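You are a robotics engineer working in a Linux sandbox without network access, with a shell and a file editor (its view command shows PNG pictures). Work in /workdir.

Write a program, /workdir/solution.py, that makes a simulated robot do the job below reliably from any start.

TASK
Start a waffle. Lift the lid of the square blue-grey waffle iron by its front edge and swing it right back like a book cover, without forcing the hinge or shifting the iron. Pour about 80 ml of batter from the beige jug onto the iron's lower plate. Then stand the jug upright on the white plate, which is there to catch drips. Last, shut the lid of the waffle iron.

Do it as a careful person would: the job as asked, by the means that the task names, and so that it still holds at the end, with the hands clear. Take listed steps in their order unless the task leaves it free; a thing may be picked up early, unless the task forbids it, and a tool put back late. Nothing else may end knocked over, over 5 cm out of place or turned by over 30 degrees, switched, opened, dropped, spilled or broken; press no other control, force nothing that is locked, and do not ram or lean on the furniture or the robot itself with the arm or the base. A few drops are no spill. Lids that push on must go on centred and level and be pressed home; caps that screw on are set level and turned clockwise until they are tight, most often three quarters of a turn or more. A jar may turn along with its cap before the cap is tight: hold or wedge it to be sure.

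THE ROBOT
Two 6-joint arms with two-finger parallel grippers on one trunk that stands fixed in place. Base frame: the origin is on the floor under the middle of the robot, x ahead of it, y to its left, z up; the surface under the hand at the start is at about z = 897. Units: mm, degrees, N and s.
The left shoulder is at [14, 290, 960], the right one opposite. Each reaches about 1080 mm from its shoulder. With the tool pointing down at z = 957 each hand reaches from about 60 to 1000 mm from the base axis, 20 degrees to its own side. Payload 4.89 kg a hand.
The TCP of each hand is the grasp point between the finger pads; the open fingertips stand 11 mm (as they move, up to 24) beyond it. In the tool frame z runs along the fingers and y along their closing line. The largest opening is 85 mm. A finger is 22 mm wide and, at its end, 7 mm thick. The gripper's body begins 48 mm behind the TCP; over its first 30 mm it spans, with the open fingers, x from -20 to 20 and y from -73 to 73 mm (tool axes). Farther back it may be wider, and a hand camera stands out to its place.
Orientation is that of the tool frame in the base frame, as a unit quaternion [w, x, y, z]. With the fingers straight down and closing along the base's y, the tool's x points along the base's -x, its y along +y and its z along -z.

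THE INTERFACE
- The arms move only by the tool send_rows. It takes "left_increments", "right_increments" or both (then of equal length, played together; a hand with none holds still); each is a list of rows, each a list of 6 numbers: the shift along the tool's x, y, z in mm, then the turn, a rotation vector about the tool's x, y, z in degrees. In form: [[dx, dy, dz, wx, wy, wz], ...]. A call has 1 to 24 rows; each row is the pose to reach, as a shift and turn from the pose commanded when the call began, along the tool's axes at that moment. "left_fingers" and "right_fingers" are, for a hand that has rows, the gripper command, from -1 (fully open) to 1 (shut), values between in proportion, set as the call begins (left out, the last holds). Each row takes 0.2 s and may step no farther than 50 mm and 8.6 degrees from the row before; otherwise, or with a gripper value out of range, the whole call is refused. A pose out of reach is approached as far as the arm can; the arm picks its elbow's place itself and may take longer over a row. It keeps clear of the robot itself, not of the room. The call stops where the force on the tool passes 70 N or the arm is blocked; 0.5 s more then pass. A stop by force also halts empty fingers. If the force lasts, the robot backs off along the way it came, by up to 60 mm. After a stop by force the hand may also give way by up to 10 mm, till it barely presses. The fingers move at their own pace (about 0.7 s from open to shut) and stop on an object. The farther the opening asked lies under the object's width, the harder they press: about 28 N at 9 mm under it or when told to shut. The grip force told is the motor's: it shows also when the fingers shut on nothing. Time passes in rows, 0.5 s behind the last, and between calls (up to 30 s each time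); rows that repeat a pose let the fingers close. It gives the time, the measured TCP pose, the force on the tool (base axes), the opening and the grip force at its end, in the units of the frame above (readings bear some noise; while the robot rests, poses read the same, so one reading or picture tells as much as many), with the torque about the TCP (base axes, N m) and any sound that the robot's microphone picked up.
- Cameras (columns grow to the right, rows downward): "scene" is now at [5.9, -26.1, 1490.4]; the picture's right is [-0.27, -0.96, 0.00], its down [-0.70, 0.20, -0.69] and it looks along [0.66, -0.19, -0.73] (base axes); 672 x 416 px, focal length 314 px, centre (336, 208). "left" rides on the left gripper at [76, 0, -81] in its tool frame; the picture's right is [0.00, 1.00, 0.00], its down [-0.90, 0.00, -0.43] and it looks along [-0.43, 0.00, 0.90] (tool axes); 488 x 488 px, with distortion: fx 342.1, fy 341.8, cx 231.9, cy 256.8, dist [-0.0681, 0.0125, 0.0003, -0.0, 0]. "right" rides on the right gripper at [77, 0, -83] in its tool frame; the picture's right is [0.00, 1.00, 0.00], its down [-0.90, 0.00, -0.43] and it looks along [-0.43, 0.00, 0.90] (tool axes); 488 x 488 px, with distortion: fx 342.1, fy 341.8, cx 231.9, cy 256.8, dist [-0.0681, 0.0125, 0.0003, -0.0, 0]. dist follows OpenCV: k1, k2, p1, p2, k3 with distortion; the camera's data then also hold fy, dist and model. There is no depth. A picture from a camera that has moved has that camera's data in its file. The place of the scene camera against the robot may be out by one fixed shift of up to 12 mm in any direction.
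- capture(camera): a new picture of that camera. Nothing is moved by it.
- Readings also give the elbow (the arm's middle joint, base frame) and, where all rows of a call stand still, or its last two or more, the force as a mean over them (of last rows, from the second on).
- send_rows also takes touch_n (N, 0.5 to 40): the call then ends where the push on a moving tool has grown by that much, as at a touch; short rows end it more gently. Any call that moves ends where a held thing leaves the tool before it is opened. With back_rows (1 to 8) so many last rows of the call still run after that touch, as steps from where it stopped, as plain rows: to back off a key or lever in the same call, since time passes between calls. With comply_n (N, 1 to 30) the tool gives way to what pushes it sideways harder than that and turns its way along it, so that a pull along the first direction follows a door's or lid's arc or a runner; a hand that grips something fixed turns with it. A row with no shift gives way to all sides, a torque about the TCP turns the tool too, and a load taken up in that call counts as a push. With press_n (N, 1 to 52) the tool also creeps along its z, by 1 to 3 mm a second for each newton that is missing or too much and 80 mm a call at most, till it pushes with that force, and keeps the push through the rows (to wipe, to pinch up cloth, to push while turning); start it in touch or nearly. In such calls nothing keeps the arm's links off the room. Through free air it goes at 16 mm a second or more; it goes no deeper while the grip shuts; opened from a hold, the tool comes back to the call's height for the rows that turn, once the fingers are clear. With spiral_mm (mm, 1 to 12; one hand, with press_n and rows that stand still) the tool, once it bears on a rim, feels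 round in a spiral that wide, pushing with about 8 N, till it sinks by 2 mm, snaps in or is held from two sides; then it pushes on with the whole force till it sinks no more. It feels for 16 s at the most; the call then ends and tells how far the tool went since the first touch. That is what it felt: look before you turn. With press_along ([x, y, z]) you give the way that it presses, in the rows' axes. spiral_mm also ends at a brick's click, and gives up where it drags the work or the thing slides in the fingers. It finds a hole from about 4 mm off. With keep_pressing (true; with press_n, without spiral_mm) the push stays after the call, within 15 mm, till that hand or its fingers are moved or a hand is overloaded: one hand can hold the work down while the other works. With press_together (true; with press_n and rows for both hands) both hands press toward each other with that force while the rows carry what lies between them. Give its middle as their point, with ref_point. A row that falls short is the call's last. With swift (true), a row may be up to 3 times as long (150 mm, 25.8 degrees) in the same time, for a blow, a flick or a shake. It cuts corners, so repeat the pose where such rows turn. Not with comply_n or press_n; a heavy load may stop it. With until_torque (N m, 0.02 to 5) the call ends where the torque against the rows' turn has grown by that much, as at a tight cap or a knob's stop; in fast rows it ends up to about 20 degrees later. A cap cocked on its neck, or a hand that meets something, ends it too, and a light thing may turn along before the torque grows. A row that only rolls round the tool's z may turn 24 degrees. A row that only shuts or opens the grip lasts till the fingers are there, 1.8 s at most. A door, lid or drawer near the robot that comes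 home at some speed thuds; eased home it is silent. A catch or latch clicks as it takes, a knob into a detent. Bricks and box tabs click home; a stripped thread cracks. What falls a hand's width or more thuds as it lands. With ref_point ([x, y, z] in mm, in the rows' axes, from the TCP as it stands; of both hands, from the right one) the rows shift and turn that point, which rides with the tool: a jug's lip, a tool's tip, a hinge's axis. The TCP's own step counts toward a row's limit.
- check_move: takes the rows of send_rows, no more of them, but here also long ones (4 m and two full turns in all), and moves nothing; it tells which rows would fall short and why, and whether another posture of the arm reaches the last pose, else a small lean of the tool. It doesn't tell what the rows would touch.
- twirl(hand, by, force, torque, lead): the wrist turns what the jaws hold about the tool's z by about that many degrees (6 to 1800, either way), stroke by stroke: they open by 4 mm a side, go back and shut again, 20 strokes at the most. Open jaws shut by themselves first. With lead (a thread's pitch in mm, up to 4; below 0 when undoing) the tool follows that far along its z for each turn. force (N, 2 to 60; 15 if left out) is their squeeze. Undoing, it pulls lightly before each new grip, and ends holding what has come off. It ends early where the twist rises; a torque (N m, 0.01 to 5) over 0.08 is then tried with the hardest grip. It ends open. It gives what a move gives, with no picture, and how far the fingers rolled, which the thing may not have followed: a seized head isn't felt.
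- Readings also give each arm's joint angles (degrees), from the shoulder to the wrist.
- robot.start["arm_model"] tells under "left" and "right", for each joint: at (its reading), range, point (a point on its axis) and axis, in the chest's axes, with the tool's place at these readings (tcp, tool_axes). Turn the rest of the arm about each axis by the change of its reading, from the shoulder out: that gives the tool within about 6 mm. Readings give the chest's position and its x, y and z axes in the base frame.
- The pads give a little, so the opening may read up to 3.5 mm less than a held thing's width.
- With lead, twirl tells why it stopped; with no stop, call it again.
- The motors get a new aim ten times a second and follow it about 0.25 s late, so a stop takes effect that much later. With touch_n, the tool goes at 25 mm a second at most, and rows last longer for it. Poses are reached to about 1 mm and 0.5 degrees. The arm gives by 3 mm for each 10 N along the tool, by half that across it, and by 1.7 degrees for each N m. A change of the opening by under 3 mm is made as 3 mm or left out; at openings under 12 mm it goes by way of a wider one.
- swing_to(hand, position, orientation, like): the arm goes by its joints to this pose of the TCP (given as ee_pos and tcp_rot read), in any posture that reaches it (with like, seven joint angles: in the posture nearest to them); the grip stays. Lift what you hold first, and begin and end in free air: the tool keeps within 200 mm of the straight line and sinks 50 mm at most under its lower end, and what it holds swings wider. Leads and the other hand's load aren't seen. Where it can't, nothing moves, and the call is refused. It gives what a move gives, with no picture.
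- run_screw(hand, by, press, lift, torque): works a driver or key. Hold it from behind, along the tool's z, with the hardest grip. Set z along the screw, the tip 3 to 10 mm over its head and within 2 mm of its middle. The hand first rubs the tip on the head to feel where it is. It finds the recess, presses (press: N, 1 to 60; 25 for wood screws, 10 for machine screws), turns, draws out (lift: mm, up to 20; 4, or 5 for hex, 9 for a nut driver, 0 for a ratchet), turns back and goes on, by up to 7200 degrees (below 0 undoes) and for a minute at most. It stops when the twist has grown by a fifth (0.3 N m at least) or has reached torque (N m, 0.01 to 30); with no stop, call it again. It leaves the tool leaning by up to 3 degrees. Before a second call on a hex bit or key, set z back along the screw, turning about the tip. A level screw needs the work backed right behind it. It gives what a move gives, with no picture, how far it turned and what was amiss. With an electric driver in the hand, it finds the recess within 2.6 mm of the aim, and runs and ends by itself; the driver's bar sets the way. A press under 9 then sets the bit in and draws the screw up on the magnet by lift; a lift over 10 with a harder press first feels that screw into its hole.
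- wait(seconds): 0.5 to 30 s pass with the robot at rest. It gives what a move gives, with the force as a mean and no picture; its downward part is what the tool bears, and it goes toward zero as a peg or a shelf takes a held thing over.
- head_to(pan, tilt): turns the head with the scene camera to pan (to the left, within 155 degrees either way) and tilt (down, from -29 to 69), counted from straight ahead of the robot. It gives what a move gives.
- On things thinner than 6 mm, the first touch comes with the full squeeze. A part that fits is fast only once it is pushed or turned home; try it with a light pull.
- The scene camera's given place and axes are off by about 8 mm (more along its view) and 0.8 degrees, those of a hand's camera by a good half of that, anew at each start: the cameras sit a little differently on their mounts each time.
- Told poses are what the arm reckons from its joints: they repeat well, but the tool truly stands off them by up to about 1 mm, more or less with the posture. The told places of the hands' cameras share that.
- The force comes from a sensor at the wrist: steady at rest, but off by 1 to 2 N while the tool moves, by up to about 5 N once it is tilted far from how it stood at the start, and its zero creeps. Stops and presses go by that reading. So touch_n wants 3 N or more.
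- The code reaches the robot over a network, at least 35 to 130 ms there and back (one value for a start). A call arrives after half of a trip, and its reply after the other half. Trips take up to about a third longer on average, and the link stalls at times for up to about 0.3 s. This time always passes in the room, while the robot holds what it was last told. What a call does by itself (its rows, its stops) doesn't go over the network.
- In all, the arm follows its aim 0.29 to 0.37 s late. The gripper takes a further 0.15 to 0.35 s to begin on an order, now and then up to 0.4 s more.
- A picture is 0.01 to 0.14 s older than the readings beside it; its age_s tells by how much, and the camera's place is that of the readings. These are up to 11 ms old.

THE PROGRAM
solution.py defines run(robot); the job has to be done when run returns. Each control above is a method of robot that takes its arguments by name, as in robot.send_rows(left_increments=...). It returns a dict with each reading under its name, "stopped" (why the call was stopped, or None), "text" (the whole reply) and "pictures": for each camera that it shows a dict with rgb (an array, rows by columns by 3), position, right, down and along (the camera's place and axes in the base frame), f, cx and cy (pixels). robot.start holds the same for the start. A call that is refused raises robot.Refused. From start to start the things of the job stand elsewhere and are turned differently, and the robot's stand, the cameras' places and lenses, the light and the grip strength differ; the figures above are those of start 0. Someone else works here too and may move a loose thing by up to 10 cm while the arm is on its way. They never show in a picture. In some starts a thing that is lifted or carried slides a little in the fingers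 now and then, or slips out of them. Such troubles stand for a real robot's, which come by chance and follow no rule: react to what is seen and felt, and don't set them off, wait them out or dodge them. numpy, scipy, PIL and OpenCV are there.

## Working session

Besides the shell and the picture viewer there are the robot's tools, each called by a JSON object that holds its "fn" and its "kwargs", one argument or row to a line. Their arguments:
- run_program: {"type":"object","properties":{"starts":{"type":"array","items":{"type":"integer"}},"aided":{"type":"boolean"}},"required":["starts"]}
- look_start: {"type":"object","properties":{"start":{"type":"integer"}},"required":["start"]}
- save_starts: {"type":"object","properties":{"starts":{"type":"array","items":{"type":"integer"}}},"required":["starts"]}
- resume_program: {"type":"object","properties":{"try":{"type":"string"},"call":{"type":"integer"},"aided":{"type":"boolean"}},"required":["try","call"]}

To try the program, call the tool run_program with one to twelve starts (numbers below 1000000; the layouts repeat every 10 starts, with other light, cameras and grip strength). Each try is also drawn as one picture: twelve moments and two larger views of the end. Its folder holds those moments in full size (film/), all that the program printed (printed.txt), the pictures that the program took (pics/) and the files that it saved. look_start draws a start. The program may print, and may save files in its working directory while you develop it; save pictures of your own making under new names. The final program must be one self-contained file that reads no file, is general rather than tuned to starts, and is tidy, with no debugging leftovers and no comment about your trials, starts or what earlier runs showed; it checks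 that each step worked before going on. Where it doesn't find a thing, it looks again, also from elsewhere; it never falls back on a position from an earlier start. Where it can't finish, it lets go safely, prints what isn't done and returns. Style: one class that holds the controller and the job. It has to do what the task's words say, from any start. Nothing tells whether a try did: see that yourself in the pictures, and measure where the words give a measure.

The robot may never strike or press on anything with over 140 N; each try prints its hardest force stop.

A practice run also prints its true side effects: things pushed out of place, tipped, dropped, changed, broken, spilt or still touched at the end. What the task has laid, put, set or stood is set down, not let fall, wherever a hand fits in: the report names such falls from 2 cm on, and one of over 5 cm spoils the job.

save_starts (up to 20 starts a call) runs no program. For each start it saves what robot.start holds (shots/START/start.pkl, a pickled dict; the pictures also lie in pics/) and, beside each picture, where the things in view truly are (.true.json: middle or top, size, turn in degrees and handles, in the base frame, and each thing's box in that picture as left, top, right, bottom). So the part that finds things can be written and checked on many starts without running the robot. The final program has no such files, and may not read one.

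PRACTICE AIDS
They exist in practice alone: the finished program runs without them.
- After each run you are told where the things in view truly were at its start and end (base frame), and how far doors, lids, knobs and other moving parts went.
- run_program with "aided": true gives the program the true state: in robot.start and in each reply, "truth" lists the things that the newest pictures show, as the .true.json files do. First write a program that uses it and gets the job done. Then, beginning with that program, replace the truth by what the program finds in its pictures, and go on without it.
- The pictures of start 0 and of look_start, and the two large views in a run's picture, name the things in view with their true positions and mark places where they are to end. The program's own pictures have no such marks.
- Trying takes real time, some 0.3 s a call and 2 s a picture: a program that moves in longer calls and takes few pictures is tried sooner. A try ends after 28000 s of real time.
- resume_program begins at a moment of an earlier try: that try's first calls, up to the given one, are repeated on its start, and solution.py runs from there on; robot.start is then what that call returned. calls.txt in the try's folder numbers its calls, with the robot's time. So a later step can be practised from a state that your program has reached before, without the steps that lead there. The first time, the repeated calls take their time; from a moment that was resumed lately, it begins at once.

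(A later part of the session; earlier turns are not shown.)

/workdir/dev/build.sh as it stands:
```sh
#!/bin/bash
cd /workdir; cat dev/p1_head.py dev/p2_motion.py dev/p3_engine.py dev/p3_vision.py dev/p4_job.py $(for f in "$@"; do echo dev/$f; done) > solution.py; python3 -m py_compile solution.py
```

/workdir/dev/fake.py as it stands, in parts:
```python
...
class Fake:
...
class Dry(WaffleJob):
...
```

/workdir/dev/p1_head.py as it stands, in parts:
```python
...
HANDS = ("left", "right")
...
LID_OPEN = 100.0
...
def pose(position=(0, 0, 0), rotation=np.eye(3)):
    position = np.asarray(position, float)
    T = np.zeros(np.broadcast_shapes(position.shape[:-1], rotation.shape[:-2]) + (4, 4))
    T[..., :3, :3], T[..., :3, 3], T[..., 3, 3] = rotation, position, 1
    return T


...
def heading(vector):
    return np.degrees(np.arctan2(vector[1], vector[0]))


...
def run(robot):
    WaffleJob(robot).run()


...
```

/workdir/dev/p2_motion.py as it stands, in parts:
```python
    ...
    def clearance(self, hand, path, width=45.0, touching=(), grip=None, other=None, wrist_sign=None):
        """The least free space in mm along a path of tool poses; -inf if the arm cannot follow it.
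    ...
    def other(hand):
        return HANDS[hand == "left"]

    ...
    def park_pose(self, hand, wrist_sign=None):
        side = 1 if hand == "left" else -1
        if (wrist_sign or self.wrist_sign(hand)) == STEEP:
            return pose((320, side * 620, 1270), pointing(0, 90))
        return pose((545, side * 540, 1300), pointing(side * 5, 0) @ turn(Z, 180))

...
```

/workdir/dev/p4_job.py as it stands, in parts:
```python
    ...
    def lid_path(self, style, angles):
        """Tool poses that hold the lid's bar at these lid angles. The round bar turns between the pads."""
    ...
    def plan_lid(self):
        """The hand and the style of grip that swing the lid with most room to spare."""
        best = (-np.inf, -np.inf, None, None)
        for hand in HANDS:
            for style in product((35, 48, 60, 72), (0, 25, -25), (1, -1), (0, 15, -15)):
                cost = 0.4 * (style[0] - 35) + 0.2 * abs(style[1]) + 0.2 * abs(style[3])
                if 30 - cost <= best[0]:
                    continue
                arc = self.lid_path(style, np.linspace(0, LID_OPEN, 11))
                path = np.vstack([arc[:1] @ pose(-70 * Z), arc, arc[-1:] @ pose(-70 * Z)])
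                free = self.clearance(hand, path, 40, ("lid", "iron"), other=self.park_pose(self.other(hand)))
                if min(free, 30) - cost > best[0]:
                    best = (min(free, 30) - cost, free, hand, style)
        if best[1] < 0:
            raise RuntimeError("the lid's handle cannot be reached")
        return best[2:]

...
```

```bash
cd /workdir; cat > /tmp/t1.py <<'E'
import sys
sys.argv=['x']
exec(open('/workdir/dev/fake.py').read().split("if __name__")[0])
for n in (40,47,64):
    f=Fake(n); d=Dry(f); d.log=[]
    import io,contextlib
    with contextlib.redirect_stdout(io.StringIO()): d.run()
    print(n,(d.at['jug']-d.at['iron'])[:2,3],heading(d.at['jug'][:3,0]),(d.at['plate']-d.at['iron'])[:2,3], d.lid_angle)
    res=[]
    for hand in HANDS:
        for style in product((35,48,60,72,84),(0,25,-25),(1,-1),(0,15,-15,25,-25)):
            arc=d.lid_path(style,np.linspace(0,LID_OPEN,11))
            path=np.vstack([arc[:1]@pose(-70*Z),arc,arc[-1:]@pose(-70*Z)])
            res.append((round(d.clearance(hand,path,40,("lid","iron"),other=d.park_pose(d.other(hand))),1),hand,style))
    for r in sorted(res,reverse=True)[:8]: print('  ',r)
E
python3 /tmp/t1.py
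```

```text
40 [-228.37576382   52.42185436] 105.00000000000001 [-217.90394914   46.5617266 ] 98.0
   (np.float64(1.3), 'right', (84, 0, 1, -15))
   (np.float64(1.3), 'right', (84, 0, -1, -15))
   (np.float64(1.3), 'left', (84, 0, 1, -15))
   (np.float64(1.3), 'left', (84, 0, -1, -15))
   (np.float64(0.7), 'left', (84, 25, 1, 15))
   (np.float64(0.7), 'left', (84, 25, -1, 15))
   (np.float64(0.1), 'right', (84, -25, 1, -25))
   (np.float64(0.1), 'right', (84, -25, -1, -25))
47 [-252.55806339   56.60499698] 119.99999999999999 [-241.74097309   51.40975326] 98.0
   (np.float64(8.9), 'left', (84, 25, 1, -25))
   (np.float64(8.9), 'left', (84, 25, -1, -25))
   (np.float64(8.5), 'right', (84, -25, 1, -15))
   (np.float64(8.5), 'right', (84, -25, -1, -15))
   (np.float64(8.5), 'left', (84, -25, 1, -15))
   (np.float64(8.5), 'left', (84, -25, -1, -15))
   (np.float64(8.4), 'right', (84, 0, 1, 15))
   (np.float64(8.4), 'right', (84, 0, -1, 15))
64 [-241.15912774   50.32504777] 119.99999999999999 [-230.3102178    45.19658277] 98.0
   (np.float64(1.5), 'left', (84, 25, 1, 25))
   (np.float64(1.5), 'left', (84, 25, -1, 25))
   (np.float64(1.1), 'left', (84, -25, 1, -15))
   (np.float64(1.1), 'left', (84, -25, -1, -15))
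   (np.float64(0.0), 'right', (84, 0, 1, 0))
   (np.float64(0.0), 'right', (84, 0, -1, 0))
   (np.float64(0.0), 'left', (84, 0, 1, 0))
   (np.float64(0.0), 'left', (84, 0, -1, 0))
```

```bash
cd /workdir; sed -i 's/product((35, 48, 60, 72), (0, 25, -25)/product((35, 48, 60, 72, 84), (0, 25, -25)/' dev/p4_job.py; python3 dev/fake.py 60 85 > /tmp/a.txt 2>&1 & python3 dev/fake.py 1000 1025 > /tmp/b.txt 2>&1; wait; grep -c . /tmp/a.txt /tmp/b.txt; grep -h -E "FAIL|Error" /tmp/a.txt /tmp/b.txt | cut -c1-300; dev/build.sh p5_debug.py
```

```text
/tmp/a.txt:25
/tmp/b.txt:25
1013 [-192. -392.] 76 [-231.   51.] lid l (35, 0, 1, 0) | jug 16 r -90 az -14 | gauge 0 0 | gauge 0 0 | gauge 0 0 | FAIL Stopped, as the lid's handle cannot be reached. Not done: shut the lid. 86 252 2.1
1021 [-236. -391.] -117 [-215.  -10.] lid l (35, 0, 1, 0) | jug 30 r 90 az -27 | gauge 0 30 | gauge 0 30 | gauge 0 30 | FAIL Stopped, as the lid's handle cannot be reached. Not done: shut the lid. 94 259 1.4
```

{"fn": "run_program", "kwargs": {
  "starts": [100,101,102,103,104,105,106,107,108,109,110,111],
  "aided": true
}}

```text
start 100: the program ran to its end; ended at 383 s after 158 calls; force stops 0; side effects: none; picture: runs/020_start100/film.png
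truly, at the start (base frame, mm): waffle iron lid middle [716.0, 50.0, 979.0], turned to -0.0 degrees (shut 0.0, open 100.0); batter jug middle [538.0, -257.0, 957.0], turned -100.0 degrees; waffle iron middle [711.0, 50.0, 929.0], turned -90.0 degrees; side plate middle [490.0, 150.0, 908.0], turned 90.0 degrees; citrus press ram middle [720.0, -280.0, 1161.0], slid to -0.0 (shut 0.0, open 70.0)
truly, at the end (base frame, mm): waffle iron lid middle [716.0, 50.0, 979.0], turned to -0.0 degrees (shut 0.0, open 100.0); batter jug middle [470.0, 170.0, 965.0], turned -44.0 degrees; waffle iron middle [711.0, 50.0, 929.0], turned -90.0 degrees; side plate middle [490.0, 150.0, 908.0], turned 90.0 degrees; soda bottle cap middle [660.0, -685.0, 1110.0], turned 90.0 degrees; sandwich middle [477.0, 419.0, 931.0], turned -90.0 degrees; sandwich board middle [480.0, 419.0, 903.0], turned -90.0 degrees; soda bottle middle [660.0, -685.0, 1006.0], turned 90.0 degrees
truly, parts that move: waffle iron lid turns from 0 (shut) to 100 (open) degrees: -0 at the start, -0 to 97.7 on the way, -0 at the end; citrus press ram slides from 0 (shut) to 70 (open) mm: -0 at the start, -0 to -0 on the way, -0 at the end; gas button slides from 0 (shut) to 5 (open) mm: -0 at the start, -0 to -0 on the way, -0 at the end; soda maker head slides from 0 (shut) to 110 (open) mm: 0.5 at the start, 0.5 to 0.5 on the way, 0.5 at the end; waffle iron switch turns from -25 (shut) to 25 (open) degrees: -25 at the start, -25 to -25 on the way, -25 at the end; sandwich press switch turns from -7 (shut) to 7 (open) degrees: -7 at the start, -7 to -7 on the way, -7 at the end; citrus press lever turns from 0 (shut) to 90 (open) degrees: -0 at the start, -0 to -0 on the way, -0 at the end; sandwich press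 lid turns from 0 (shut) to 100 (open) degrees: -0 at the start, -0 to -0 on the way, -0 at the end
1.  -1.2] yaw -0.1 lid true -0.0
75 confirm iron 0.73 96.94 err [-2.   0.4  0.5] yaw -0.1 lid true 97.0
   lid force 6.5
75 done: open the lid
87 inspect jug 0.75 0.47 err [-2.3 -0.2  0. ] yaw -0.1 tilt 0.0 true 0
   jug plan 34 right (90, 'azimuth', -10)
104 confirm jug 0.54 0 err [-1.1  1.   1.1] yaw -1.5 tilt 0.0 true 0
112    width 12.9
130 see grip 0.69 0 err [-0.7 -1.1 -1. ] yaw 0.1 tilt 0.2 true 2 | grip [-0.5 -1.1  2. ] [ 0.   0.  -1.2] w 12.9
130 level 0.8 39.57 err [-1.8  0.1 -0.4] yaw 0.2 tilt 1.4 true 2 | grip [-0.1 -1.   0.2] [ 0.3 -1.6 -1.2] w 12.9
140 inspect iron 0.78 98.02 err [-3.6 -1.  -0.6] yaw -0.5 lid true 97.0
   onset 58.25 tilt 61.67 true 61 width 12.9
187 see grip 0.7 0 err [-1.1 -1.4 -0.9] yaw 0.5 tilt 0.2 true 1 | grip [-0.5 -0.6  1.6] [-0.  -0.  -1.4] w 12.9
187 level 0.76 33.55 err [-2.2 -0.2 -0.4] yaw 0.5 tilt 1.3 true 1 | grip [-0.  -0.6 -0.1] [ 0.3 -1.5 -1.4] w 12.9
   poured 38 of 222; excess 0.44
   onset 61.23 tilt 65.16 true 64 width 12.9
232 see grip 0.66 0 err [-1.3 -1.  -0.6] yaw 0.1 tilt 0.1 true 1 | grip [-0.3 -0.9  1.3] [-0.  -0.  -1.2] w 12.9
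232 level 0.78 27.83 err [-2.2  0.1 -0.1] yaw 0.1 tilt 1.5 true 1 | grip [ 0.1 -0.8 -0.2] [ 0.2 -1.4 -1.2] w 12.9
   poured 75 of 222; excess 0.91
Poured 75 ml.
238 done: pour the batter
246 see grip 0.77 0 err [ 0.1 -0.7 -1. ] yaw -0.1 tilt 0.4 true 2 | grip [-1.2 -1.9  1.6] [ 0.   0.  -0.8] w 12.9
246 inspect plate 0.31 0 err [1.1 5.4]
249 see grip 0.79 0 err [ 4.5  1.8 -0.6] yaw -15.7 tilt 0.4 true 2 | grip [  1.5 -19.3   1.2] [-0.   0.  14.8] w 12.9
249 inspect plate 0.32 0 err [-1.5 11.7]
263 see grip 0.0 0 err [-24.8  -5.4  -4.6] yaw -35.7 tilt 0.4 true 2 | grip [ 9.  -2.3  5.2] [-0.   0.  34.8] w 12.9
263 inspect plate 0.21 0 err [ 323.2 -559.2]
265 see grip 0.0 0 err [-24.8  -5.2  -4.6] yaw -35.7 tilt 0.4 true 2 | grip [ 9.  -2.3  5.2] [-0.   0.  34.8] w 12.9
265 inspect plate 0.21 0 err [ 313.8 -563.1]
276 see grip 0.82 0 err [-0.3 -1.7 -0.9] yaw 0.1 tilt 0.4 true 2 | grip [-1.1 -1.4  1.4] [ 0.  0. -1.] w 12.9
276 inspect plate 0.47 0 err [-0.9 -1.3]
   landed stopped in row 18 (r [ 0.6  0.3 -1.8] 12.4
310 inspect jug 0.6 0.42 err [-1.  0.  0.] yaw -0.0 tilt 0.0 true 0
312 inspect plate 0.91 0 err [-1.  -1.4]
312 done: stand the jug on the plate
   lid plan ('right', (48, 0, -1, -15))
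325 confirm iron 0.72 97.31 err [-0.8 -0.4  1.1] yaw -0.5 lid true 97.3
374 confirm iron 0.46 0.03 err [ 0.3 -1.8 -0.3] yaw -0.1 lid true -0.0
   lid force 16.7
374 done: shut the lid

start 101: the program ran to its end; ended at 434 s after 168 calls; force stops 0; side effects: none; picture: runs/020_start101/film.png
truly, at the start (base frame, mm): waffle iron lid middle [766.0, 100.0, 979.0], turned to -0.0 degrees (shut 0.0, open 100.0); batter jug middle [477.0, -96.0, 957.0], turned -106.0 degrees; waffle iron middle [761.0, 100.0, 929.0], turned -90.0 degrees; side plate middle [505.0, 223.0, 908.0], turned -6.0 degrees; citrus press ram middle [770.0, -230.0, 1161.0], slid to -0.0 (shut 0.0, open 70.0)
truly, at the end (base frame, mm): waffle iron lid middle [766.0, 100.0, 979.0], turned to -0.0 degrees (shut 0.0, open 100.0); batter jug middle [500.0, 242.0, 965.0], turned -70.0 degrees; waffle iron middle [761.0, 100.0, 929.0], turned -90.0 degrees; side plate middle [505.0, 223.0, 908.0], turned -6.0 degrees; soda bottle cap middle [710.0, -635.0, 1110.0], turned 90.0 degrees; sandwich middle [527.0, 469.0, 931.0], turned -90.0 degrees; sandwich board middle [530.0, 469.0, 903.0], turned -90.0 degrees
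truly, parts that move: waffle iron lid turns from 0 (shut) to 100 (open) degrees: -0 at the start, -0 to 98.1 on the way, -0 at the end; citrus press ram slides from 0 (shut) to 70 (open) mm: -0 at the start, -0 to -0 on the way, -0 at the end; sandwich press lid turns from 0 (shut) to 100 (open) degrees: -0 at the start, -0 to -0 on the way, -0 at the end; citrus press lever turns from 0 (shut) to 90 (open) degrees: -0 at the start, -0 to -0 on the way, -0 at the end; waffle iron switch turns from -25 (shut) to 25 (open) degrees: -25 at the start, -25 to -25 on the way, -25 at the end; sandwich press switch turns from -7 (shut) to 7 (open) degrees: -7 at the start, -7 to -7 on the way, -7 at the end; tableware top drawer slides from 0 (shut) to 440 (open) mm: 0 at the start, 0 to 0 on the way, 0 at the end; toaster lever slides from 0 (shut) to 76 (open) mm: -0 at the start, -0 to -0 on the way, -0 at the end
19 inspect iron 0.62 -0.07 err [-0.4  0.5 -0.4] yaw 0.3 lid true -0.0
19 done: find the iron, the jug and the plate
   lid plan ('left', (35, 0, 1, 0))
26 confirm iron 0.55 -0.29 err [-0.8  0.5  0.6] yaw 0.4 lid true -0.0
76 confirm iron 0.8 98.02 err [-0.2 -1.4  0.1] yaw 0.4 lid true 97.8
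   lid force 5.6
76 done: open the lid
88 inspect jug 0.65 0.48 err [-0.   0.2  0. ] yaw -0.6 tilt 0.0 true 0
   jug plan 24 left (90, 'azimuth', -17)
108 confirm jug 0.52 0 err [ 0.1 -0.3  0.5] yaw -0.5 tilt 0.0 true 0
117    width 12.0
120    width 14.8
The jug slid in the fingers.
   landed stopped in row 18 (l [-0.2 -0.1  0.6] 14.4
157 inspect jug 0.62 0.46 err [ 0.  -0.6 -0.4] yaw -0.6 tilt 0.0 true 0
   jug plan 33 left (90, 'azimuth', -10)
173 confirm jug 0.48 0 err [-0.4 -0.2 -0.3] yaw 1.3 tilt 0.0 true 0
181    width 12.0
184    width 12.5
202 see grip 0.74 0 err [0.6 1.1 0.6] yaw 0.1 tilt 0.4 true 0 | grip [ 0.9 -3.3 -0.5] [-0.   0.   0.9] w 12.5
202 level 0.5 39.96 err [0.5 1.1 0.6] yaw 0.1 tilt 0.4 true 0 | grip [ 0.9 -3.3 -0.4] [0.1 0.  0.9] w 12.5
217 inspect iron 0.77 99.39 err [-0.5 -0.2 -0. ] yaw 0.0 lid true 97.8
230    width 12.0
   onset 58.07 tilt 61.47 true 61 width 12.0
271 see grip 0.74 0 err [0.  0.9 0.6] yaw 0.4 tilt 0.2 true 0 | grip [ 1.3 -3.1 -0.8] [-0.  -0.   0.8] w 12.0
271 level 0.49 34.09 err [-0.2  0.6  0.4] yaw 0.3 tilt 0.5 true 0 | grip [ 1.2 -3.  -0.4] [0.2 0.4 0.8] w 12.0
   poured 38 of 224; excess 0.52
   onset 60.95 tilt 65.01 true 64 width 12.0
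311    width 11.6
324 see grip 0.79 0 err [-1.2  1.7 -0.1] yaw 0.1 tilt 0.1 true 2 | grip [ 2.9  6.  -1.7] [-0.  -0.  -2.5] w 11.6
324 level 0.53 28.13 err [-0.3  0.6 -0.5] yaw 0.1 tilt 1.5 true 2 | grip [ 2.5  5.7 -0.5] [-0.9  1.1 -2.5] w 11.6
   poured 75 of 224; excess 0.93
Poured 75 ml.
332 done: pour the batter
344 see grip 0.74 0 err [-1.9  1.1  0. ] yaw -0.6 tilt 0.3 true 2 | grip [ 2.5  6.5 -1.7] [-0.  -0.  -2.3] w 11.6
344 inspect plate 0.55 0 err [-1.2  0.4]
   landed stopped in row 16 (l [ 0.6 -0.2  1.2] 11.6
374 inspect jug 0.59 0.56 err [-0.5 -0.4  0. ] yaw 0.1 tilt 0.0 true 0
376 inspect plate 0.88 0 err [-0.9  0.2]
376 done: stand the jug on the plate
   lid plan ('left', (60, 0, -1, 0))
381 confirm iron 0.8 98.41 err [-1.   0.5 -0.2] yaw 0.0 lid true 98.1
429 confirm iron 0.58 0.04 err [-0.3  1.  -0.8] yaw 0.2 lid true -0.0
   lid force 4.0
429 done: shut the lid

start 102: the program ran to its end; ended at 345 s after 138 calls; force stops 0; side effects: none; picture: runs/020_start102/film.png
truly, at the start (base frame, mm): waffle iron lid middle [766.0, 0.0, 979.0], turned to -0.0 degrees (shut 0.0, open 100.0); batter jug middle [546.0, -130.0, 957.0], turned -61.0 degrees; waffle iron middle [761.0, 0.0, 929.0], turned -90.0 degrees; side plate middle [518.0, 93.0, 908.0], turned -84.0 degrees
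truly, at the end (base frame, mm): waffle iron lid middle [766.0, 0.0, 979.0], turned to -0.0 degrees (shut 0.0, open 100.0); batter jug middle [509.0, 111.0, 965.0], turned -59.0 degrees; waffle iron middle [761.0, 0.0, 929.0], turned -90.0 degrees; side plate middle [518.0, 93.0, 908.0], turned -84.0 degrees; soda bottle cap middle [710.0, -735.0, 1110.0], turned 90.0 degrees; gas button middle [760.0, -610.0, 1289.0], slid to -0.0 (shut 0.0, open 5.0); bread board middle [530.0, 758.0, 903.0], turned -90.0 degrees; soda maker head middle [766.0, -610.0, 1262.0], slid to 0.5 (shut 0.0, open 110.0)
truly, parts that move: waffle iron lid turns from 0 (shut) to 100 (open) degrees: -0 at the start, -0 to 97.7 on the way, -0 at the end; gas button slides from 0 (shut) to 5 (open) mm: -0 at the start, -0 to -0 on the way, -0 at the end; soda maker head slides from 0 (shut) to 110 (open) mm: 0.5 at the start, 0.5 to 0.5 on the way, 0.5 at the end; waffle iron switch turns from -25 (shut) to 25 (open) degrees: -25 at the start, -25 to -25 on the way, -25 at the end; citrus press ram slides from 0 (shut) to 70 (open) mm: -0 at the start, -0 to -0 on the way, -0 at the end; sandwich press switch turns from -7 (shut) to 7 (open) degrees: -7 at the start, -7 to -7 on the way, -7 at the end; citrus press lever turns from 0 (shut) to 90 (open) degrees: -0 at the start, -0 to -0 on the way, -0 at the end; tableware top drawer slides from 0 (shut) to 440 (open) mm: 0 at the start, 0 to 0 on the way, 0 at the end
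18 inspect iron 0.53 0.11 err [2.2 0.1 0.3] yaw -0.0 lid true -0.0
18 done: find the iron, the jug and the plate
   lid plan ('left', (35, 0, 1, 0))
25 confirm iron 0.57 -0.12 err [-0.3 -1.  -0. ] yaw -0.1 lid true -0.0
76 confirm iron 0.77 97.46 err [-1.2 -0.4  1.3] yaw -0.1 lid true 97.3
   lid force 5.1
76 done: open the lid
90 inspect jug 0.62 0.49 err [-0.2  0.7  0. ] yaw 0.5 tilt 0.0 true 0
   jug plan 35 right (90, 'azimuth', 29)
109 confirm jug 0.61 0 err [0.9 1.1 0.8] yaw -0.2 tilt 0.0 true 0
117    width 12.2
132 see grip 0.8 0 err [ 0.3  0.7 -0.8] yaw 0.7 tilt 0.4 true 0 | grip [ 0.2 -1.   0.5] [ 0.  0. -1.] w 12.2
132 level 0.5 41.55 err [ 0.5  0.7 -0.8] yaw 0.7 tilt 0.5 true 0 | grip [ 0.1 -1.   0.6] [-0.1  0.1 -1. ] w 12.2
142 inspect iron 0.76 97.6 err [ 1.3 -0.6  1.9] yaw -0.1 lid true 97.3
   onset 57.31 tilt 60.65 true 60 width 12.2
190 see grip 0.81 0 err [ 1.1 -0.1  0.1] yaw 0.3 tilt 0.3 true 1 | grip [-0.2 -0.7  0.3] [ 0.   0.  -1.1] w 12.2
190 level 0.52 36.09 err [ 1.4 -0.2  0. ] yaw 0.3 tilt 0.5 true 1 | grip [-0.3 -0.7  0.6] [-0.1  0.3 -1.1] w 12.2
   poured 35 of 234; excess 0.70
   onset 59.95 tilt 64.31 true 64 width 12.2
235 see grip 0.79 0 err [ 0.2  0.8 -0. ] yaw 1.0 tilt 0.1 true 0 | grip [ 0.2 -0.4 -0.3] [ 0.   0.  -1.3] w 12.2
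235 level 0.54 29.89 err [ 0.6  0.3 -0.2] yaw 1.0 tilt 0.6 true 0 | grip [ 0.  -0.4  0.3] [-0.1  0.6 -1.3] w 12.2
   poured 74 of 234; excess 1.18
Poured 74 ml.
241 done: pour the batter
250 see grip 0.82 0 err [ 1.2  1.2 -0.2] yaw 0.2 tilt 0.2 true 1 | grip [ 0.4 -1.8 -0. ] [ 0.   0.  -0.4] w 12.2
250 inspect plate 0.34 0 err [ 1.9 -0.3]
253 see grip 0.79 0 err [ 1.   1.1 -0.4] yaw -0.1 tilt 0.2 true 1 | grip [ 1.1 -2.2  0.2] [ 0.   0.  -0.1] w 12.2
253 inspect plate 0.44 0 err [1.8 1.3]
   landed stopped in row 17 (r [ 0.5  0.2 -0.5] 12.2
283 inspect jug 0.63 0.48 err [0.9 0.6 0. ] yaw -0.6 tilt 0.0 true 0
285 inspect plate 0.91 0 err [ 1.8 -0.1]
285 done: stand the jug on the plate
   lid plan ('left', (60, 0, -1, -15))
290 confirm iron 0.76 98.03 err [-1.4  1.7  1.1] yaw -0.1 lid true 97.6
338 confirm iron 0.5 0.08 err [-0.4  0.3  1.2] yaw -0.1 lid true -0.0
   lid force 4.0
338 done: shut the lid

start 103: the program ran to its end; ended at 400 s after 158 calls; force stops 0; side effects: none; picture: runs/020_start103/film.png
truly, at the start (base frame, mm): waffle iron lid middle [716.0, 50.0, 979.0], turned to -0.0 degrees (shut 0.0, open 100.0); batter jug middle [462.0, -125.0, 957.0], turned -102.0 degrees; waffle iron middle [711.0, 50.0, 929.0], turned -90.0 degrees; side plate middle [490.0, 150.0, 908.0], turned 90.0 degrees; citrus press ram middle [720.0, -280.0, 1161.0], slid to -0.0 (shut 0.0, open 70.0)
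truly, at the end (base frame, mm): waffle iron lid middle [716.0, 50.0, 979.0], turned to -0.0 degrees (shut 0.0, open 100.0); batter jug middle [483.0, 180.0, 965.0], turned -90.0 degrees; waffle iron middle [711.0, 50.0, 929.0], turned -90.0 degrees; side plate middle [490.0, 150.0, 908.0], turned 90.0 degrees; soda bottle cap middle [660.0, -685.0, 1110.0], turned 90.0 degrees; gas button middle [710.0, -560.0, 1289.0], slid to -0.0 (shut 0.0, open 5.0); soda maker head middle [716.0, -560.0, 1262.0], slid to 0.5 (shut 0.0, open 110.0); sandwich middle [477.0, 419.0, 931.0], turned -90.0 degrees; sandwich board middle [480.0, 419.0, 903.0], turned -90.0 degrees; soda bottle middle [660.0, -685.0, 1006.0], turned 90.0 degrees
truly, parts that move: waffle iron lid turns from 0 (shut) to 100 (open) degrees: -0 at the start, -0 to 98 on the way, -0 at the end; citrus press ram slides from 0 (shut) to 70 (open) mm: -0 at the start, -0 to -0 on the way, -0 at the end; gas button slides from 0 (shut) to 5 (open) mm: -0 at the start, -0 to -0 on the way, -0 at the end; soda maker head slides from 0 (shut) to 110 (open) mm: 0.5 at the start, 0.5 to 0.5 on the way, 0.5 at the end; sandwich press switch turns from -7 (shut) to 7 (open) degrees: -7 at the start, -7 to -7 on the way, -7 at the end; citrus press lever turns from 0 (shut) to 90 (open) degrees: -0 at the start, -0 to -0 on the way, -0 at the end; waffle iron switch turns from -25 (shut) to 25 (open) degrees: -25 at the start, -25 to -25 on the way, -25 at the end; tableware top drawer slides from 0 (shut) to 440 (open) mm: 0 at the start, 0 to 0 on the way, 0 at the end
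18 inspect iron 0.62 0.02 err [-0.8 -0.7 -0.5] yaw -0.1 lid true -0.0
18 done: find the iron, the jug and the plate
   lid plan ('left', (35, 0, 1, 0))
25 confirm iron 0.62 -0.14 err [0.6 1.3 0.2] yaw 0.3 lid true -0.0
75 confirm iron 0.79 97.07 err [ 0.5 -0.2  1.5] yaw 0.3 lid true 97.3
   lid force 6.0
75 done: open the lid
88 inspect jug 0.63 0.5 err [-0.4 -0.4  0. ] yaw 0.3 tilt 0.0 true 0
   jug plan 3 left (80, 'azimuth', -22)
124 inspect jug 0.67 0.61 err [-0.5 -0.5  0. ] yaw -0.1 tilt 0.0 true 0
   jug plan 30 left (90, 'azimuth', -27)
144 confirm jug 0.63 0 err [ 0.6 -0.5  0.7] yaw 0.0 tilt 0.0 true 0
152    width 12.2
170 see grip 0.79 0 err [-0.4 -0.7 -1. ] yaw 0.6 tilt 0.3 true 1 | grip [-0.8  0.   0.7] [-0.   0.  -0.6] w 12.2
170 level 0.54 37.37 err [-0.2 -0.1 -0.8] yaw 0.6 tilt 0.9 true 1 | grip [-0.6  0.1 -0. ] [ 0.1 -0.6 -0.6] w 12.2
182 inspect iron 0.74 99.77 err [-0.7 -0.7  0.8] yaw 0.1 lid true 97.3
   onset 59.32 tilt 62.83 true 63 width 12.2
233 see grip 0.79 0 err [ 0.5 -0.3 -0.7] yaw 0.3 tilt 0.2 true 0 | grip [-0.2 -0.8  0.7] [-0.   0.  -0.3] w 12.2
233 level 0.57 31.53 err [ 0.5 -0.1 -0.6] yaw 0.3 tilt 0.1 true 0 | grip [-0.2 -0.8  0.5] [-0.  -0.2 -0.3] w 12.2
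   poured 37 of 207; excess 0.56
258    width 11.9
   onset 62.27 tilt 66.55 true 67 width 11.9
283 see grip 0.79 0 err [ 0.5  1.  -0.9] yaw 0.4 tilt 0.1 true 0 | grip [ 0.4 -0.5  0.1] [-0.   0.  -0.4] w 11.9
283 level 0.57 24.59 err [ 0.5  1.  -1. ] yaw 0.4 tilt 0.0 true 0 | grip [ 0.4 -0.5  0.2] [-0.   0.1 -0.4] w 11.9
   poured 81 of 207; excess 0.48
Poured 81 ml.
291 done: pour the batter
300 see grip 0.76 0 err [ 0.4  0.8 -0.7] yaw 0.6 tilt 0.1 true 0 | grip [-0.3 -0.5  0.1] [-0.   0.  -0.5] w 11.9
300 inspect plate 0.55 0 err [0.5 0.4]
   landed stopped in row 17 (l [ 0.   0.1 -0.4] 11.9
329 inspect jug 0.64 0.51 err [-0.4 -0.5  0. ] yaw -0.3 tilt 0.0 true 0
332 inspect plate 0.9 0 err [-0.5 -1.8]
332 done: stand the jug on the plate
   lid plan ('right', (48, 0, -1, -15))
345 confirm iron 0.85 97.82 err [0.5 0.1 1. ] yaw 0.1 lid true 97.7
392 confirm iron 0.56 -0.02 err [ 1.5 -0.3 -0. ] yaw 0.0 lid true -0.0
   lid force 7.4
392 done: shut the lid

start 104: the program ran to its end; ended at 347 s after 141 calls; force stops 0; side effects: none; picture: runs/020_start104/film.png
truly, at the start (base frame, mm): waffle iron lid middle [716.0, 100.0, 979.0], turned to -0.0 degrees (shut 0.0, open 100.0); batter jug middle [503.0, -185.0, 957.0], turned 122.0 degrees; waffle iron middle [711.0, 100.0, 929.0], turned -90.0 degrees; side plate middle [455.0, 222.0, 908.0], turned 87.0 degrees; citrus press ram middle [720.0, -230.0, 1161.0], slid to -0.0 (shut 0.0, open 70.0)
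truly, at the end (base frame, mm): waffle iron lid middle [716.0, 100.0, 979.0], turned to -0.0 degrees (shut 0.0, open 100.0); batter jug middle [475.0, 217.0, 965.0], turned 165.0 degrees; waffle iron middle [711.0, 100.0, 929.0], turned -90.0 degrees; side plate middle [455.0, 222.0, 908.0], turned 87.0 degrees; soda bottle cap middle [660.0, -635.0, 1110.0], turned 90.0 degrees; sandwich middle [477.0, 469.0, 931.0], turned -90.0 degrees; gas button middle [710.0, -510.0, 1289.0], slid to -0.0 (shut 0.0, open 5.0); soda maker head middle [716.0, -510.0, 1262.0], slid to 0.5 (shut 0.0, open 110.0); sandwich board middle [480.0, 469.0, 903.0], turned -90.0 degrees; soda bottle middle [660.0, -635.0, 1006.0], turned 90.0 degrees
truly, parts that move: waffle iron lid turns from 0 (shut) to 100 (open) degrees: -0 at the start, -0 to 98.3 on the way, -0 at the end; citrus press ram slides from 0 (shut) to 70 (open) mm: -0 at the start, -0 to -0 on the way, -0 at the end; gas button slides from 0 (shut) to 5 (open) mm: -0 at the start, -0 to -0 on the way, -0 at the end; soda maker head slides from 0 (shut) to 110 (open) mm: 0.5 at the start, 0.5 to 0.5 on the way, 0.5 at the end; citrus press lever turns from 0 (shut) to 90 (open) degrees: -0 at the start, -0 to -0 on the way, -0 at the end; waffle iron switch turns from -25 (shut) to 25 (open) degrees: -25 at the start, -25 to -25 on the way, -25 at the end; sandwich press switch turns from -7 (shut) to 7 (open) degrees: -7 at the start, -7 to -7 on the way, -7 at the end; tableware top drawer slides from 0 (shut) to 440 (open) mm: 0 at the start, 0 to 0 on the way, 0 at the end
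18 inspect iron 0.59 0.0 err [1.2 0.4 0. ] yaw 0.2 lid true -0.0
18 done: find the iron, the jug and the plate
   lid plan ('left', (35, 0, 1, 0))
25 confirm iron 0.59 -0.17 err [0.4 0.8 0.4] yaw 0.1 lid true -0.0
78 confirm iron 0.82 98.34 err [-0.7  0.4  0.4] yaw 0.1 lid true 97.9
   lid force 6.1
78 done: open the lid
85 inspect jug 0.65 0.67 err [1.3 0.6 0. ] yaw -0.4 tilt 0.0 true 0
   jug plan 27 right (-90, 'azimuth', 32)
106 confirm jug 0.63 0 err [0.6 0.6 0.6] yaw -0.3 tilt 0.0 true 0
114    width 12.4
131 see grip 0.69 0 err [ 0.7  0.6 -0.6] yaw 0.3 tilt 0.2 true 0 | grip [-0.9  2.2 -0.1] [0. 0. 0.] w 12.4
131 level 0.5 37.19 err [ 0.9  0.4 -0.5] yaw 0.3 tilt 0.3 true 0 | grip [-0.8  2.2 -0.3] [ 0.1 -0.2  0. ] w 12.4
139 inspect iron 0.76 97.9 err [1.7 0.7 0.9] yaw 0.1 lid true 97.9
164    width 12.0
   onset 59.41 tilt 62.93 true 63 width 12.0
190 see grip 0.73 0 err [ 0.   0.2 -0.9] yaw 0.2 tilt 0.3 true 0 | grip [-0.4  2.3 -0.5] [ 0.   0.  -0.2] w 12.0
190 level 0.5 30.52 err [ 0.1  0.2 -0.9] yaw 0.2 tilt 0.2 true 0 | grip [-0.4  2.4 -0.6] [ 0.1 -0.1 -0.2] w 12.0
   poured 42 of 206; excess 0.13
   onset 62.8 tilt 66.22 true 66 width 12.0
239 see grip 0.75 0 err [ 0.4  0.2 -1.1] yaw 0.2 tilt 0.3 true 1 | grip [-0.3  2.6 -0.8] [-0.   0.  -0.2] w 12.0
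239 level 0.58 25.39 err [ 0.3  0.5 -1.1] yaw 0.2 tilt 0.5 true 1 | grip [-0.3  2.6 -0.5] [ 0.1  0.2 -0.2] w 12.0
   poured 75 of 206; excess 0.61
Poured 75 ml.
243 done: pour the batter
254 see grip 0.64 0 err [ 0.7  0.2 -0.4] yaw -0.0 tilt 0.2 true 1 | grip [ 0.2  2.2 -0.9] [-0.  0. -0.] w 12.0
254 inspect plate 0.51 0 err [0.6 0.4]
   landed stopped in row 16 (r [-0.1  0.1 -0.2] 12.0
285 inspect jug 0.6 0.51 err [ 1.4 -0.1  0. ] yaw 0.7 tilt 0.0 true 0
288 inspect plate 0.9 0 err [ 1.3 -0.3]
288 done: stand the jug on the plate
   lid plan ('left', (60, 0, -1, 0))
293 confirm iron 0.8 98.6 err [-0.9  1.6 -0.2] yaw 0.1 lid true 98.3
342 confirm iron 0.55 -0.0 err [ 0.3  1.4 -0.7] yaw -0.0 lid true -0.0
   lid force 4.0
342 done: shut the lid

start 105: the program ran to its end; ended at 340 s after 138 calls; force stops 0; side effects: none; picture: runs/020_start105/film.png
truly, at the start (base frame, mm): waffle iron lid middle [716.0, 100.0, 979.0], turned to -0.0 degrees (shut 0.0, open 100.0); batter jug middle [495.0, -238.0, 957.0], turned 101.0 degrees; waffle iron middle [711.0, 100.0, 929.0], turned -90.0 degrees; side plate middle [456.0, 169.0, 908.0], turned -180.0 degrees; citrus press ram middle [720.0, -230.0, 1161.0], slid to -0.0 (shut 0.0, open 70.0)
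truly, at the end (base frame, mm): waffle iron lid middle [716.0, 100.0, 979.0], turned to -0.0 degrees (shut 0.0, open 100.0); batter jug middle [469.0, 153.0, 965.0], turned 129.0 degrees; waffle iron middle [711.0, 100.0, 929.0], turned -90.0 degrees; side plate middle [456.0, 169.0, 908.0], turned -180.0 degrees; soda bottle cap middle [660.0, -635.0, 1110.0], turned 90.0 degrees; sandwich middle [477.0, 469.0, 931.0], turned -90.0 degrees; gas button middle [710.0, -510.0, 1289.0], slid to -0.0 (shut 0.0, open 5.0); soda maker head middle [716.0, -510.0, 1262.0], slid to 0.5 (shut 0.0, open 110.0); sandwich board middle [480.0, 469.0, 903.0], turned -90.0 degrees; soda bottle middle [660.0, -635.0, 1006.0], turned 90.0 degrees
truly, parts that move: waffle iron lid turns from 0 (shut) to 100 (open) degrees: -0 at the start, -0 to 97.7 on the way, -0 at the end; citrus press ram slides from 0 (shut) to 70 (open) mm: -0 at the start, -0 to -0 on the way, -0 at the end; gas button slides from 0 (shut) to 5 (open) mm: -0 at the start, -0 to -0 on the way, -0 at the end; soda maker head slides from 0 (shut) to 110 (open) mm: 0.5 at the start, 0.5 to 0.5 on the way, 0.5 at the end; sandwich press switch turns from -7 (shut) to 7 (open) degrees: -7 at the start, -7 to -7 on the way, -7 at the end; citrus press lever turns from 0 (shut) to 90 (open) degrees: -0 at the start, -0 to -0 on the way, -0 at the end; waffle iron switch turns from -25 (shut) to 25 (open) degrees: -25 at the start, -25 to -25 on the way, -25 at the end; tableware top drawer slides from 0 (shut) to 440 (open) mm: 0 at the start, 0 to 0 on the way, 0 at the end
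19 inspect iron 0.57 0.13 err [ 0.6 -0.2 -0.2] yaw 0.2 lid true -0.0
19 done: find the iron, the jug and the plate
   lid plan ('left', (35, 0, 1, 0))
26 confirm iron 0.58 -0.24 err [-0.1  0.   0.5] yaw 0.3 lid true -0.0
77 confirm iron 0.81 97.61 err [-0.4 -1.2  0.6] yaw 0.3 lid true 97.3
   lid force 6.7
77 done: open the lid
89 inspect jug 0.6 0.55 err [0.8 1.1 0. ] yaw 0.5 tilt 0.0 true 0
   jug plan 10 right (-100, 'azimuth', 2)
106 confirm jug 0.6 0 err [0.9 0.6 0.9] yaw 2.1 tilt 0.0 true 0
115    width 12.9
132 see grip 0.73 0 err [ 0.6  0.5 -1.3] yaw 0.2 tilt 0.1 true 2 | grip [-0.5  3.7  2.1] [ 1.1  0.  -9.3] w 12.9
132 level 0.46 48.77 err [ 0.5 -0.7 -0.9] yaw 0.2 tilt 1.2 true 2 | grip [-0.2  3.6  0.8] [ 1.  -1.1 -9.2] w 12.9
140 inspect iron 0.78 97.61 err [ 0.9 -0.6  0.9] yaw 0.2 lid true 97.3
   onset 53.98 tilt 57.1 true 56 width 12.9
189 see grip 0.75 0 err [ 0.5  0.5 -0.6] yaw -0.5 tilt 0.3 true 1 | grip [-0.3  3.   2.1] [ 1.1  0.  -8.4] w 12.9
189 level 0.51 42.69 err [ 0.3 -0.8 -0.1] yaw -0.5 tilt 1.1 true 1 | grip [0.1 2.9 0.7] [ 0.9 -1.3 -8.4] w 12.9
   poured 40 of 281; excess 0.32
   onset 56.78 tilt 60.13 true 59 width 12.9
235 see grip 0.76 0 err [ 0.4  1.1 -1. ] yaw 0.1 tilt 0.2 true 1 | grip [-0.2  3.2  1.7] [ 1.1  0.  -8.3] w 12.9
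235 level 0.52 36.84 err [ 0.2 -0.1 -0.6] yaw 0.1 tilt 1.1 true 1 | grip [0.2 3.1 0.5] [ 0.8 -1.1 -8.2] w 12.9
   poured 77 of 281; excess 0.54
Poured 77 ml.
240 done: pour the batter
249 see grip 0.73 0 err [-0.1  0.4 -0.5] yaw -0.1 tilt 0.2 true 1 | grip [-0.1  3.8  2. ] [ 1.1  0.  -8.9] w 12.9
249 inspect plate 0.56 0 err [ 0.6 -0.5]
   landed stopped in row 18 (r [ 0.5  0.3 -1.1] 12.9
279 inspect jug 0.7 0.6 err [-0.1 -0.4  0. ] yaw -0.6 tilt 0.0 true 0
281 inspect plate 0.89 0 err [ 0.6 -0.4]
281 done: stand the jug on the plate
   lid plan ('left', (48, 25, 1, -15))
286 confirm iron 0.65 98.13 err [-0.8 -0.8  0.2] yaw 0.2 lid true 97.5
334 confirm iron 0.54 0.14 err [ 0.3 -0.4 -0.1] yaw -0.0 lid true -0.0
   lid force 4.6
334 done: shut the lid

start 106: the program ran to its end; ended at 99 s after 40 calls; force stops 0; side effects: none; picture: runs/020_start106/film.png
truly, at the start (base frame, mm): waffle iron lid middle [716.0, 100.0, 979.0], turned to -0.0 degrees (shut 0.0, open 100.0); batter jug middle [519.0, -97.0, 957.0], turned 14.0 degrees; waffle iron middle [711.0, 100.0, 929.0], turned -90.0 degrees; side plate middle [458.0, 221.0, 908.0], turned 98.0 degrees; citrus press ram middle [720.0, -230.0, 1161.0], slid to -0.0 (shut 0.0, open 70.0)
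truly, at the end (base frame, mm): waffle iron lid middle [845.0, 100.0, 1069.0], turned to 97.5 degrees (shut 0.0, open 100.0); batter jug middle [519.0, -97.0, 957.0], turned 14.0 degrees; waffle iron middle [711.0, 100.0, 929.0], turned -90.0 degrees; side plate middle [458.0, 221.0, 908.0], turned 98.0 degrees; soda bottle cap middle [660.0, -635.0, 1110.0], turned 90.0 degrees; sandwich middle [477.0, 469.0, 931.0], turned -90.0 degrees; gas button middle [710.0, -510.0, 1289.0], slid to -0.0 (shut 0.0, open 5.0); soda maker head middle [716.0, -510.0, 1262.0], slid to 0.5 (shut 0.0, open 110.0); sandwich board middle [480.0, 469.0, 903.0], turned -90.0 degrees; soda bottle middle [660.0, -635.0, 1006.0], turned 90.0 degrees
truly, parts that move: waffle iron lid turns from 0 (shut) to 100 (open) degrees: -0 at the start, -0 to 97.5 on the way, 97.5 at the end; citrus press ram slides from 0 (shut) to 70 (open) mm: -0 at the start, -0 to -0 on the way, -0 at the end; gas button slides from 0 (shut) to 5 (open) mm: -0 at the start, -0 to -0 on the way, -0 at the end; soda maker head slides from 0 (shut) to 110 (open) mm: 0.5 at the start, 0.5 to 0.5 on the way, 0.5 at the end; sandwich press lid turns from 0 (shut) to 100 (open) degrees: -0 at the start, -0 to -0 on the way, -0 at the end; waffle iron switch turns from -25 (shut) to 25 (open) degrees: -25 at the start, -25 to -25 on the way, -25 at the end; sandwich press switch turns from -7 (shut) to 7 (open) degrees: -7 at the start, -7 to -7 on the way, -7 at the end; tableware top drawer slides from 0 (shut) to 440 (open) mm: 0 at the start, 0 to 0 on the way, 0 at the end
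18 inspect iron 0.55 -0.07 err [-0.  -0.6 -0.3] yaw 0.0 lid true -0.0
18 done: find the iron, the jug and the plate
   lid plan ('left', (35, 0, 1, 0))
26 confirm iron 0.58 -0.17 err [-1.1 -0.  -0.9] yaw 0.0 lid true -0.0
77 confirm iron 0.82 97.6 err [-1.2 -0.7 -0.3] yaw 0.0 lid true 97.5
   lid force 5.8
77 done: open the lid
85 inspect jug 0.67 0.63 err [-0.4 -0.1  0. ] yaw -0.1 tilt 0.0 true 0
   jug plan 0 None None
Stopped, as the jug's handle could not be gripped. Not done: pour the batter; stand the jug on the plate; shut the lid.

start 107: the program ran to its end; ended at 394 s after 153 calls; force stops 0; side effects: none; picture: runs/020_start107/film.png
truly, at the start (base frame, mm): waffle iron lid middle [716.0, 0.0, 979.0], turned to -0.0 degrees (shut 0.0, open 100.0); batter jug middle [456.0, -114.0, 957.0], turned -10.0 degrees; waffle iron middle [711.0, 0.0, 929.0], turned -90.0 degrees; side plate middle [490.0, 100.0, 908.0], turned 90.0 degrees; citrus press ram middle [720.0, -330.0, 1161.0], slid to -0.0 (shut 0.0, open 70.0)
truly, at the end (base frame, mm): waffle iron lid middle [716.0, 0.0, 979.0], turned to -0.0 degrees (shut 0.0, open 100.0); batter jug middle [475.0, 86.0, 965.0], turned 41.0 degrees; waffle iron middle [711.0, 0.0, 929.0], turned -90.0 degrees; side plate middle [490.0, 100.0, 908.0], turned 90.0 degrees; gas button middle [710.0, -610.0, 1289.0], slid to -0.0 (shut 0.0, open 5.0); soda bottle cap middle [660.0, -735.0, 1110.0], turned 90.0 degrees; soda maker head middle [716.0, -610.0, 1262.0], slid to 0.5 (shut 0.0, open 110.0); sandwich middle [477.0, 369.0, 931.0], turned -90.0 degrees
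truly, parts that move: waffle iron lid turns from 0 (shut) to 100 (open) degrees: -0 at the start, -0 to 98.9 on the way, -0 at the end; citrus press ram slides from 0 (shut) to 70 (open) mm: -0 at the start, -0 to -0 on the way, -0 at the end; gas button slides from 0 (shut) to 5 (open) mm: -0 at the start, -0 to -0 on the way, -0 at the end; soda maker head slides from 0 (shut) to 110 (open) mm: 0.5 at the start, 0.5 to 0.5 on the way, 0.5 at the end; sandwich press lid turns from 0 (shut) to 100 (open) degrees: -0 at the start, -0 to -0 on the way, -0 at the end; citrus press lever turns from 0 (shut) to 90 (open) degrees: -0 at the start, -0 to -0 on the way, -0 at the end; waffle iron switch turns from -25 (shut) to 25 (open) degrees: -25 at the start, -25 to -25 on the way, -25 at the end; sandwich press switch turns from -7 (shut) to 7 (open) degrees: -7 at the start, -7 to -7 on the way, -7 at the end
19 inspect iron 0.65 -0.22 err [ 1.4 -0.5  0.2] yaw 0.0 lid true -0.0
19 done: find the iron, the jug and the plate
   lid plan ('left', (35, 0, 1, 15))
26 confirm iron 0.55 -0.23 err [0.4 0.5 0.4] yaw 0.0 lid true -0.0
77 confirm iron 0.8 98.72 err [-0.8  0.3  1. ] yaw 0.0 lid true 98.2
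   lid force 6.0
77 done: open the lid
82 inspect jug 0.66 0.56 err [ 1.4 -0.2  0. ] yaw 0.0 tilt 0.0 true 0
   jug plan 0 None None
112 inspect jug 0.64 0.54 err [-0.4  0.3  0. ] yaw -0.2 tilt 0.0 true 0
   jug plan 35 left (-90, 'azimuth', -85)
133 confirm jug 0.56 0 err [ 0.7 -0.  -0.5] yaw 0.9 tilt 0.0 true 0
141    width 12.0
158 see grip 0.79 0 err [-0.9  0.2  0.9] yaw -0.3 tilt 0.4 true 1 | grip [ 1.3  3.2 -1.4] [ 0.   0.  -1.2] w 12.0
158 level 0.49 41.7 err [-1.4  0.8  1. ] yaw -0.3 tilt 0.9 true 1 | grip [ 1.3  2.9 -1.5] [-0.8 -0.1 -1.2] w 12.0
170 inspect iron 0.74 99.59 err [-1.5 -0.2  1. ] yaw 0.0 lid true 98.2
   onset 57.24 tilt 60.57 true 60 width 12.0
204    width 11.7
220 see grip 0.79 0 err [-1.7 -0.6  1.3] yaw 0.4 tilt 0.2 true 2 | grip [ 2.5 -3.2 -2.3] [ 0.  -0.   0.4] w 11.7
220 level 0.51 36.4 err [-0.4 -0.6  1. ] yaw 0.4 tilt 1.4 true 2 | grip [ 2.2 -3.  -1.1] [0.6 1.1 0.4] w 11.7
   poured 34 of 235; excess 0.78
243    width 11.2
   onset 59.8 tilt 64.3 true 64 width 11.2
259    width 11.7
270 see grip 0.79 0 err [-1.7  0.   0.9] yaw 1.1 tilt 0.5 true 3 | grip [ 2.6 -5.4 -2.5] [ 0.  -0.   0.9] w 11.7
270 level 0.54 28.97 err [-0.1 -0.8  0.6] yaw 1.1 tilt 2.2 true 3 | grip [ 2.3 -4.9 -1.5] [1.4 1.  0.9] w 11.7
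   poured 81 of 235; excess 0.67
Poured 81 ml.
276 done: pour the batter
287 see grip 0.72 0 err [-2.6 -0.1  0.9] yaw 0.6 tilt 0.4 true 2 | grip [ 2.6 -6.3 -2. ] [ 0.  -0.   1.2] w 11.7
287 inspect plate 0.24 0 err [ 5.8 15.1]
290 see grip 0.75 0 err [-2.7 -0.1  1.1] yaw 0.7 tilt 0.4 true 2 | grip [ 2.7 -6.4 -2.2] [-0.  -0.   1.1] w 11.7
290 inspect plate 0.48 0 err [-1.1  0.3]
   landed stopped in row 15 (l [-0.  -0.6  1.9] 11.7
320 inspect jug 0.66 0.55 err [1.5 0.4 0. ] yaw 0.2 tilt 0.0 true 0
322 inspect plate 0.89 0 err [ 1.9 -0.2]
322 done: stand the jug on the plate
   lid plan ('right', (48, 0, -1, -15))
336 confirm iron 0.83 98.72 err [-0.1  0.2  1.6] yaw 0.0 lid true 98.7
387 confirm iron 0.49 -0.08 err [0.7 0.5 1.2] yaw 0.1 lid true -0.0
   lid force 11.5
387 done: shut the lid

start 108: the program ran to its end; ended at 381 s after 152 calls; force stops 0; side effects: none; picture: runs/020_start108/film.png
truly, at the start (base frame, mm): waffle iron lid middle [766.0, 50.0, 979.0], turned to -0.0 degrees (shut 0.0, open 100.0); batter jug middle [509.0, -70.0, 957.0], turned -120.0 degrees; waffle iron middle [761.0, 50.0, 929.0], turned -90.0 degrees; side plate middle [540.0, 150.0, 908.0], turned 90.0 degrees
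truly, at the end (base frame, mm): waffle iron lid middle [766.0, 50.0, 979.0], turned to -0.0 degrees (shut 0.0, open 100.0); batter jug middle [529.0, 173.0, 965.0], turned -72.0 degrees; waffle iron middle [761.0, 50.0, 929.0], turned -90.0 degrees; side plate middle [540.0, 150.0, 908.0], turned 90.0 degrees; soda bottle cap middle [710.0, -685.0, 1110.0], turned 90.0 degrees; sandwich middle [527.0, 419.0, 931.0], turned -90.0 degrees; gas button middle [760.0, -560.0, 1289.0], slid to -0.0 (shut 0.0, open 5.0)
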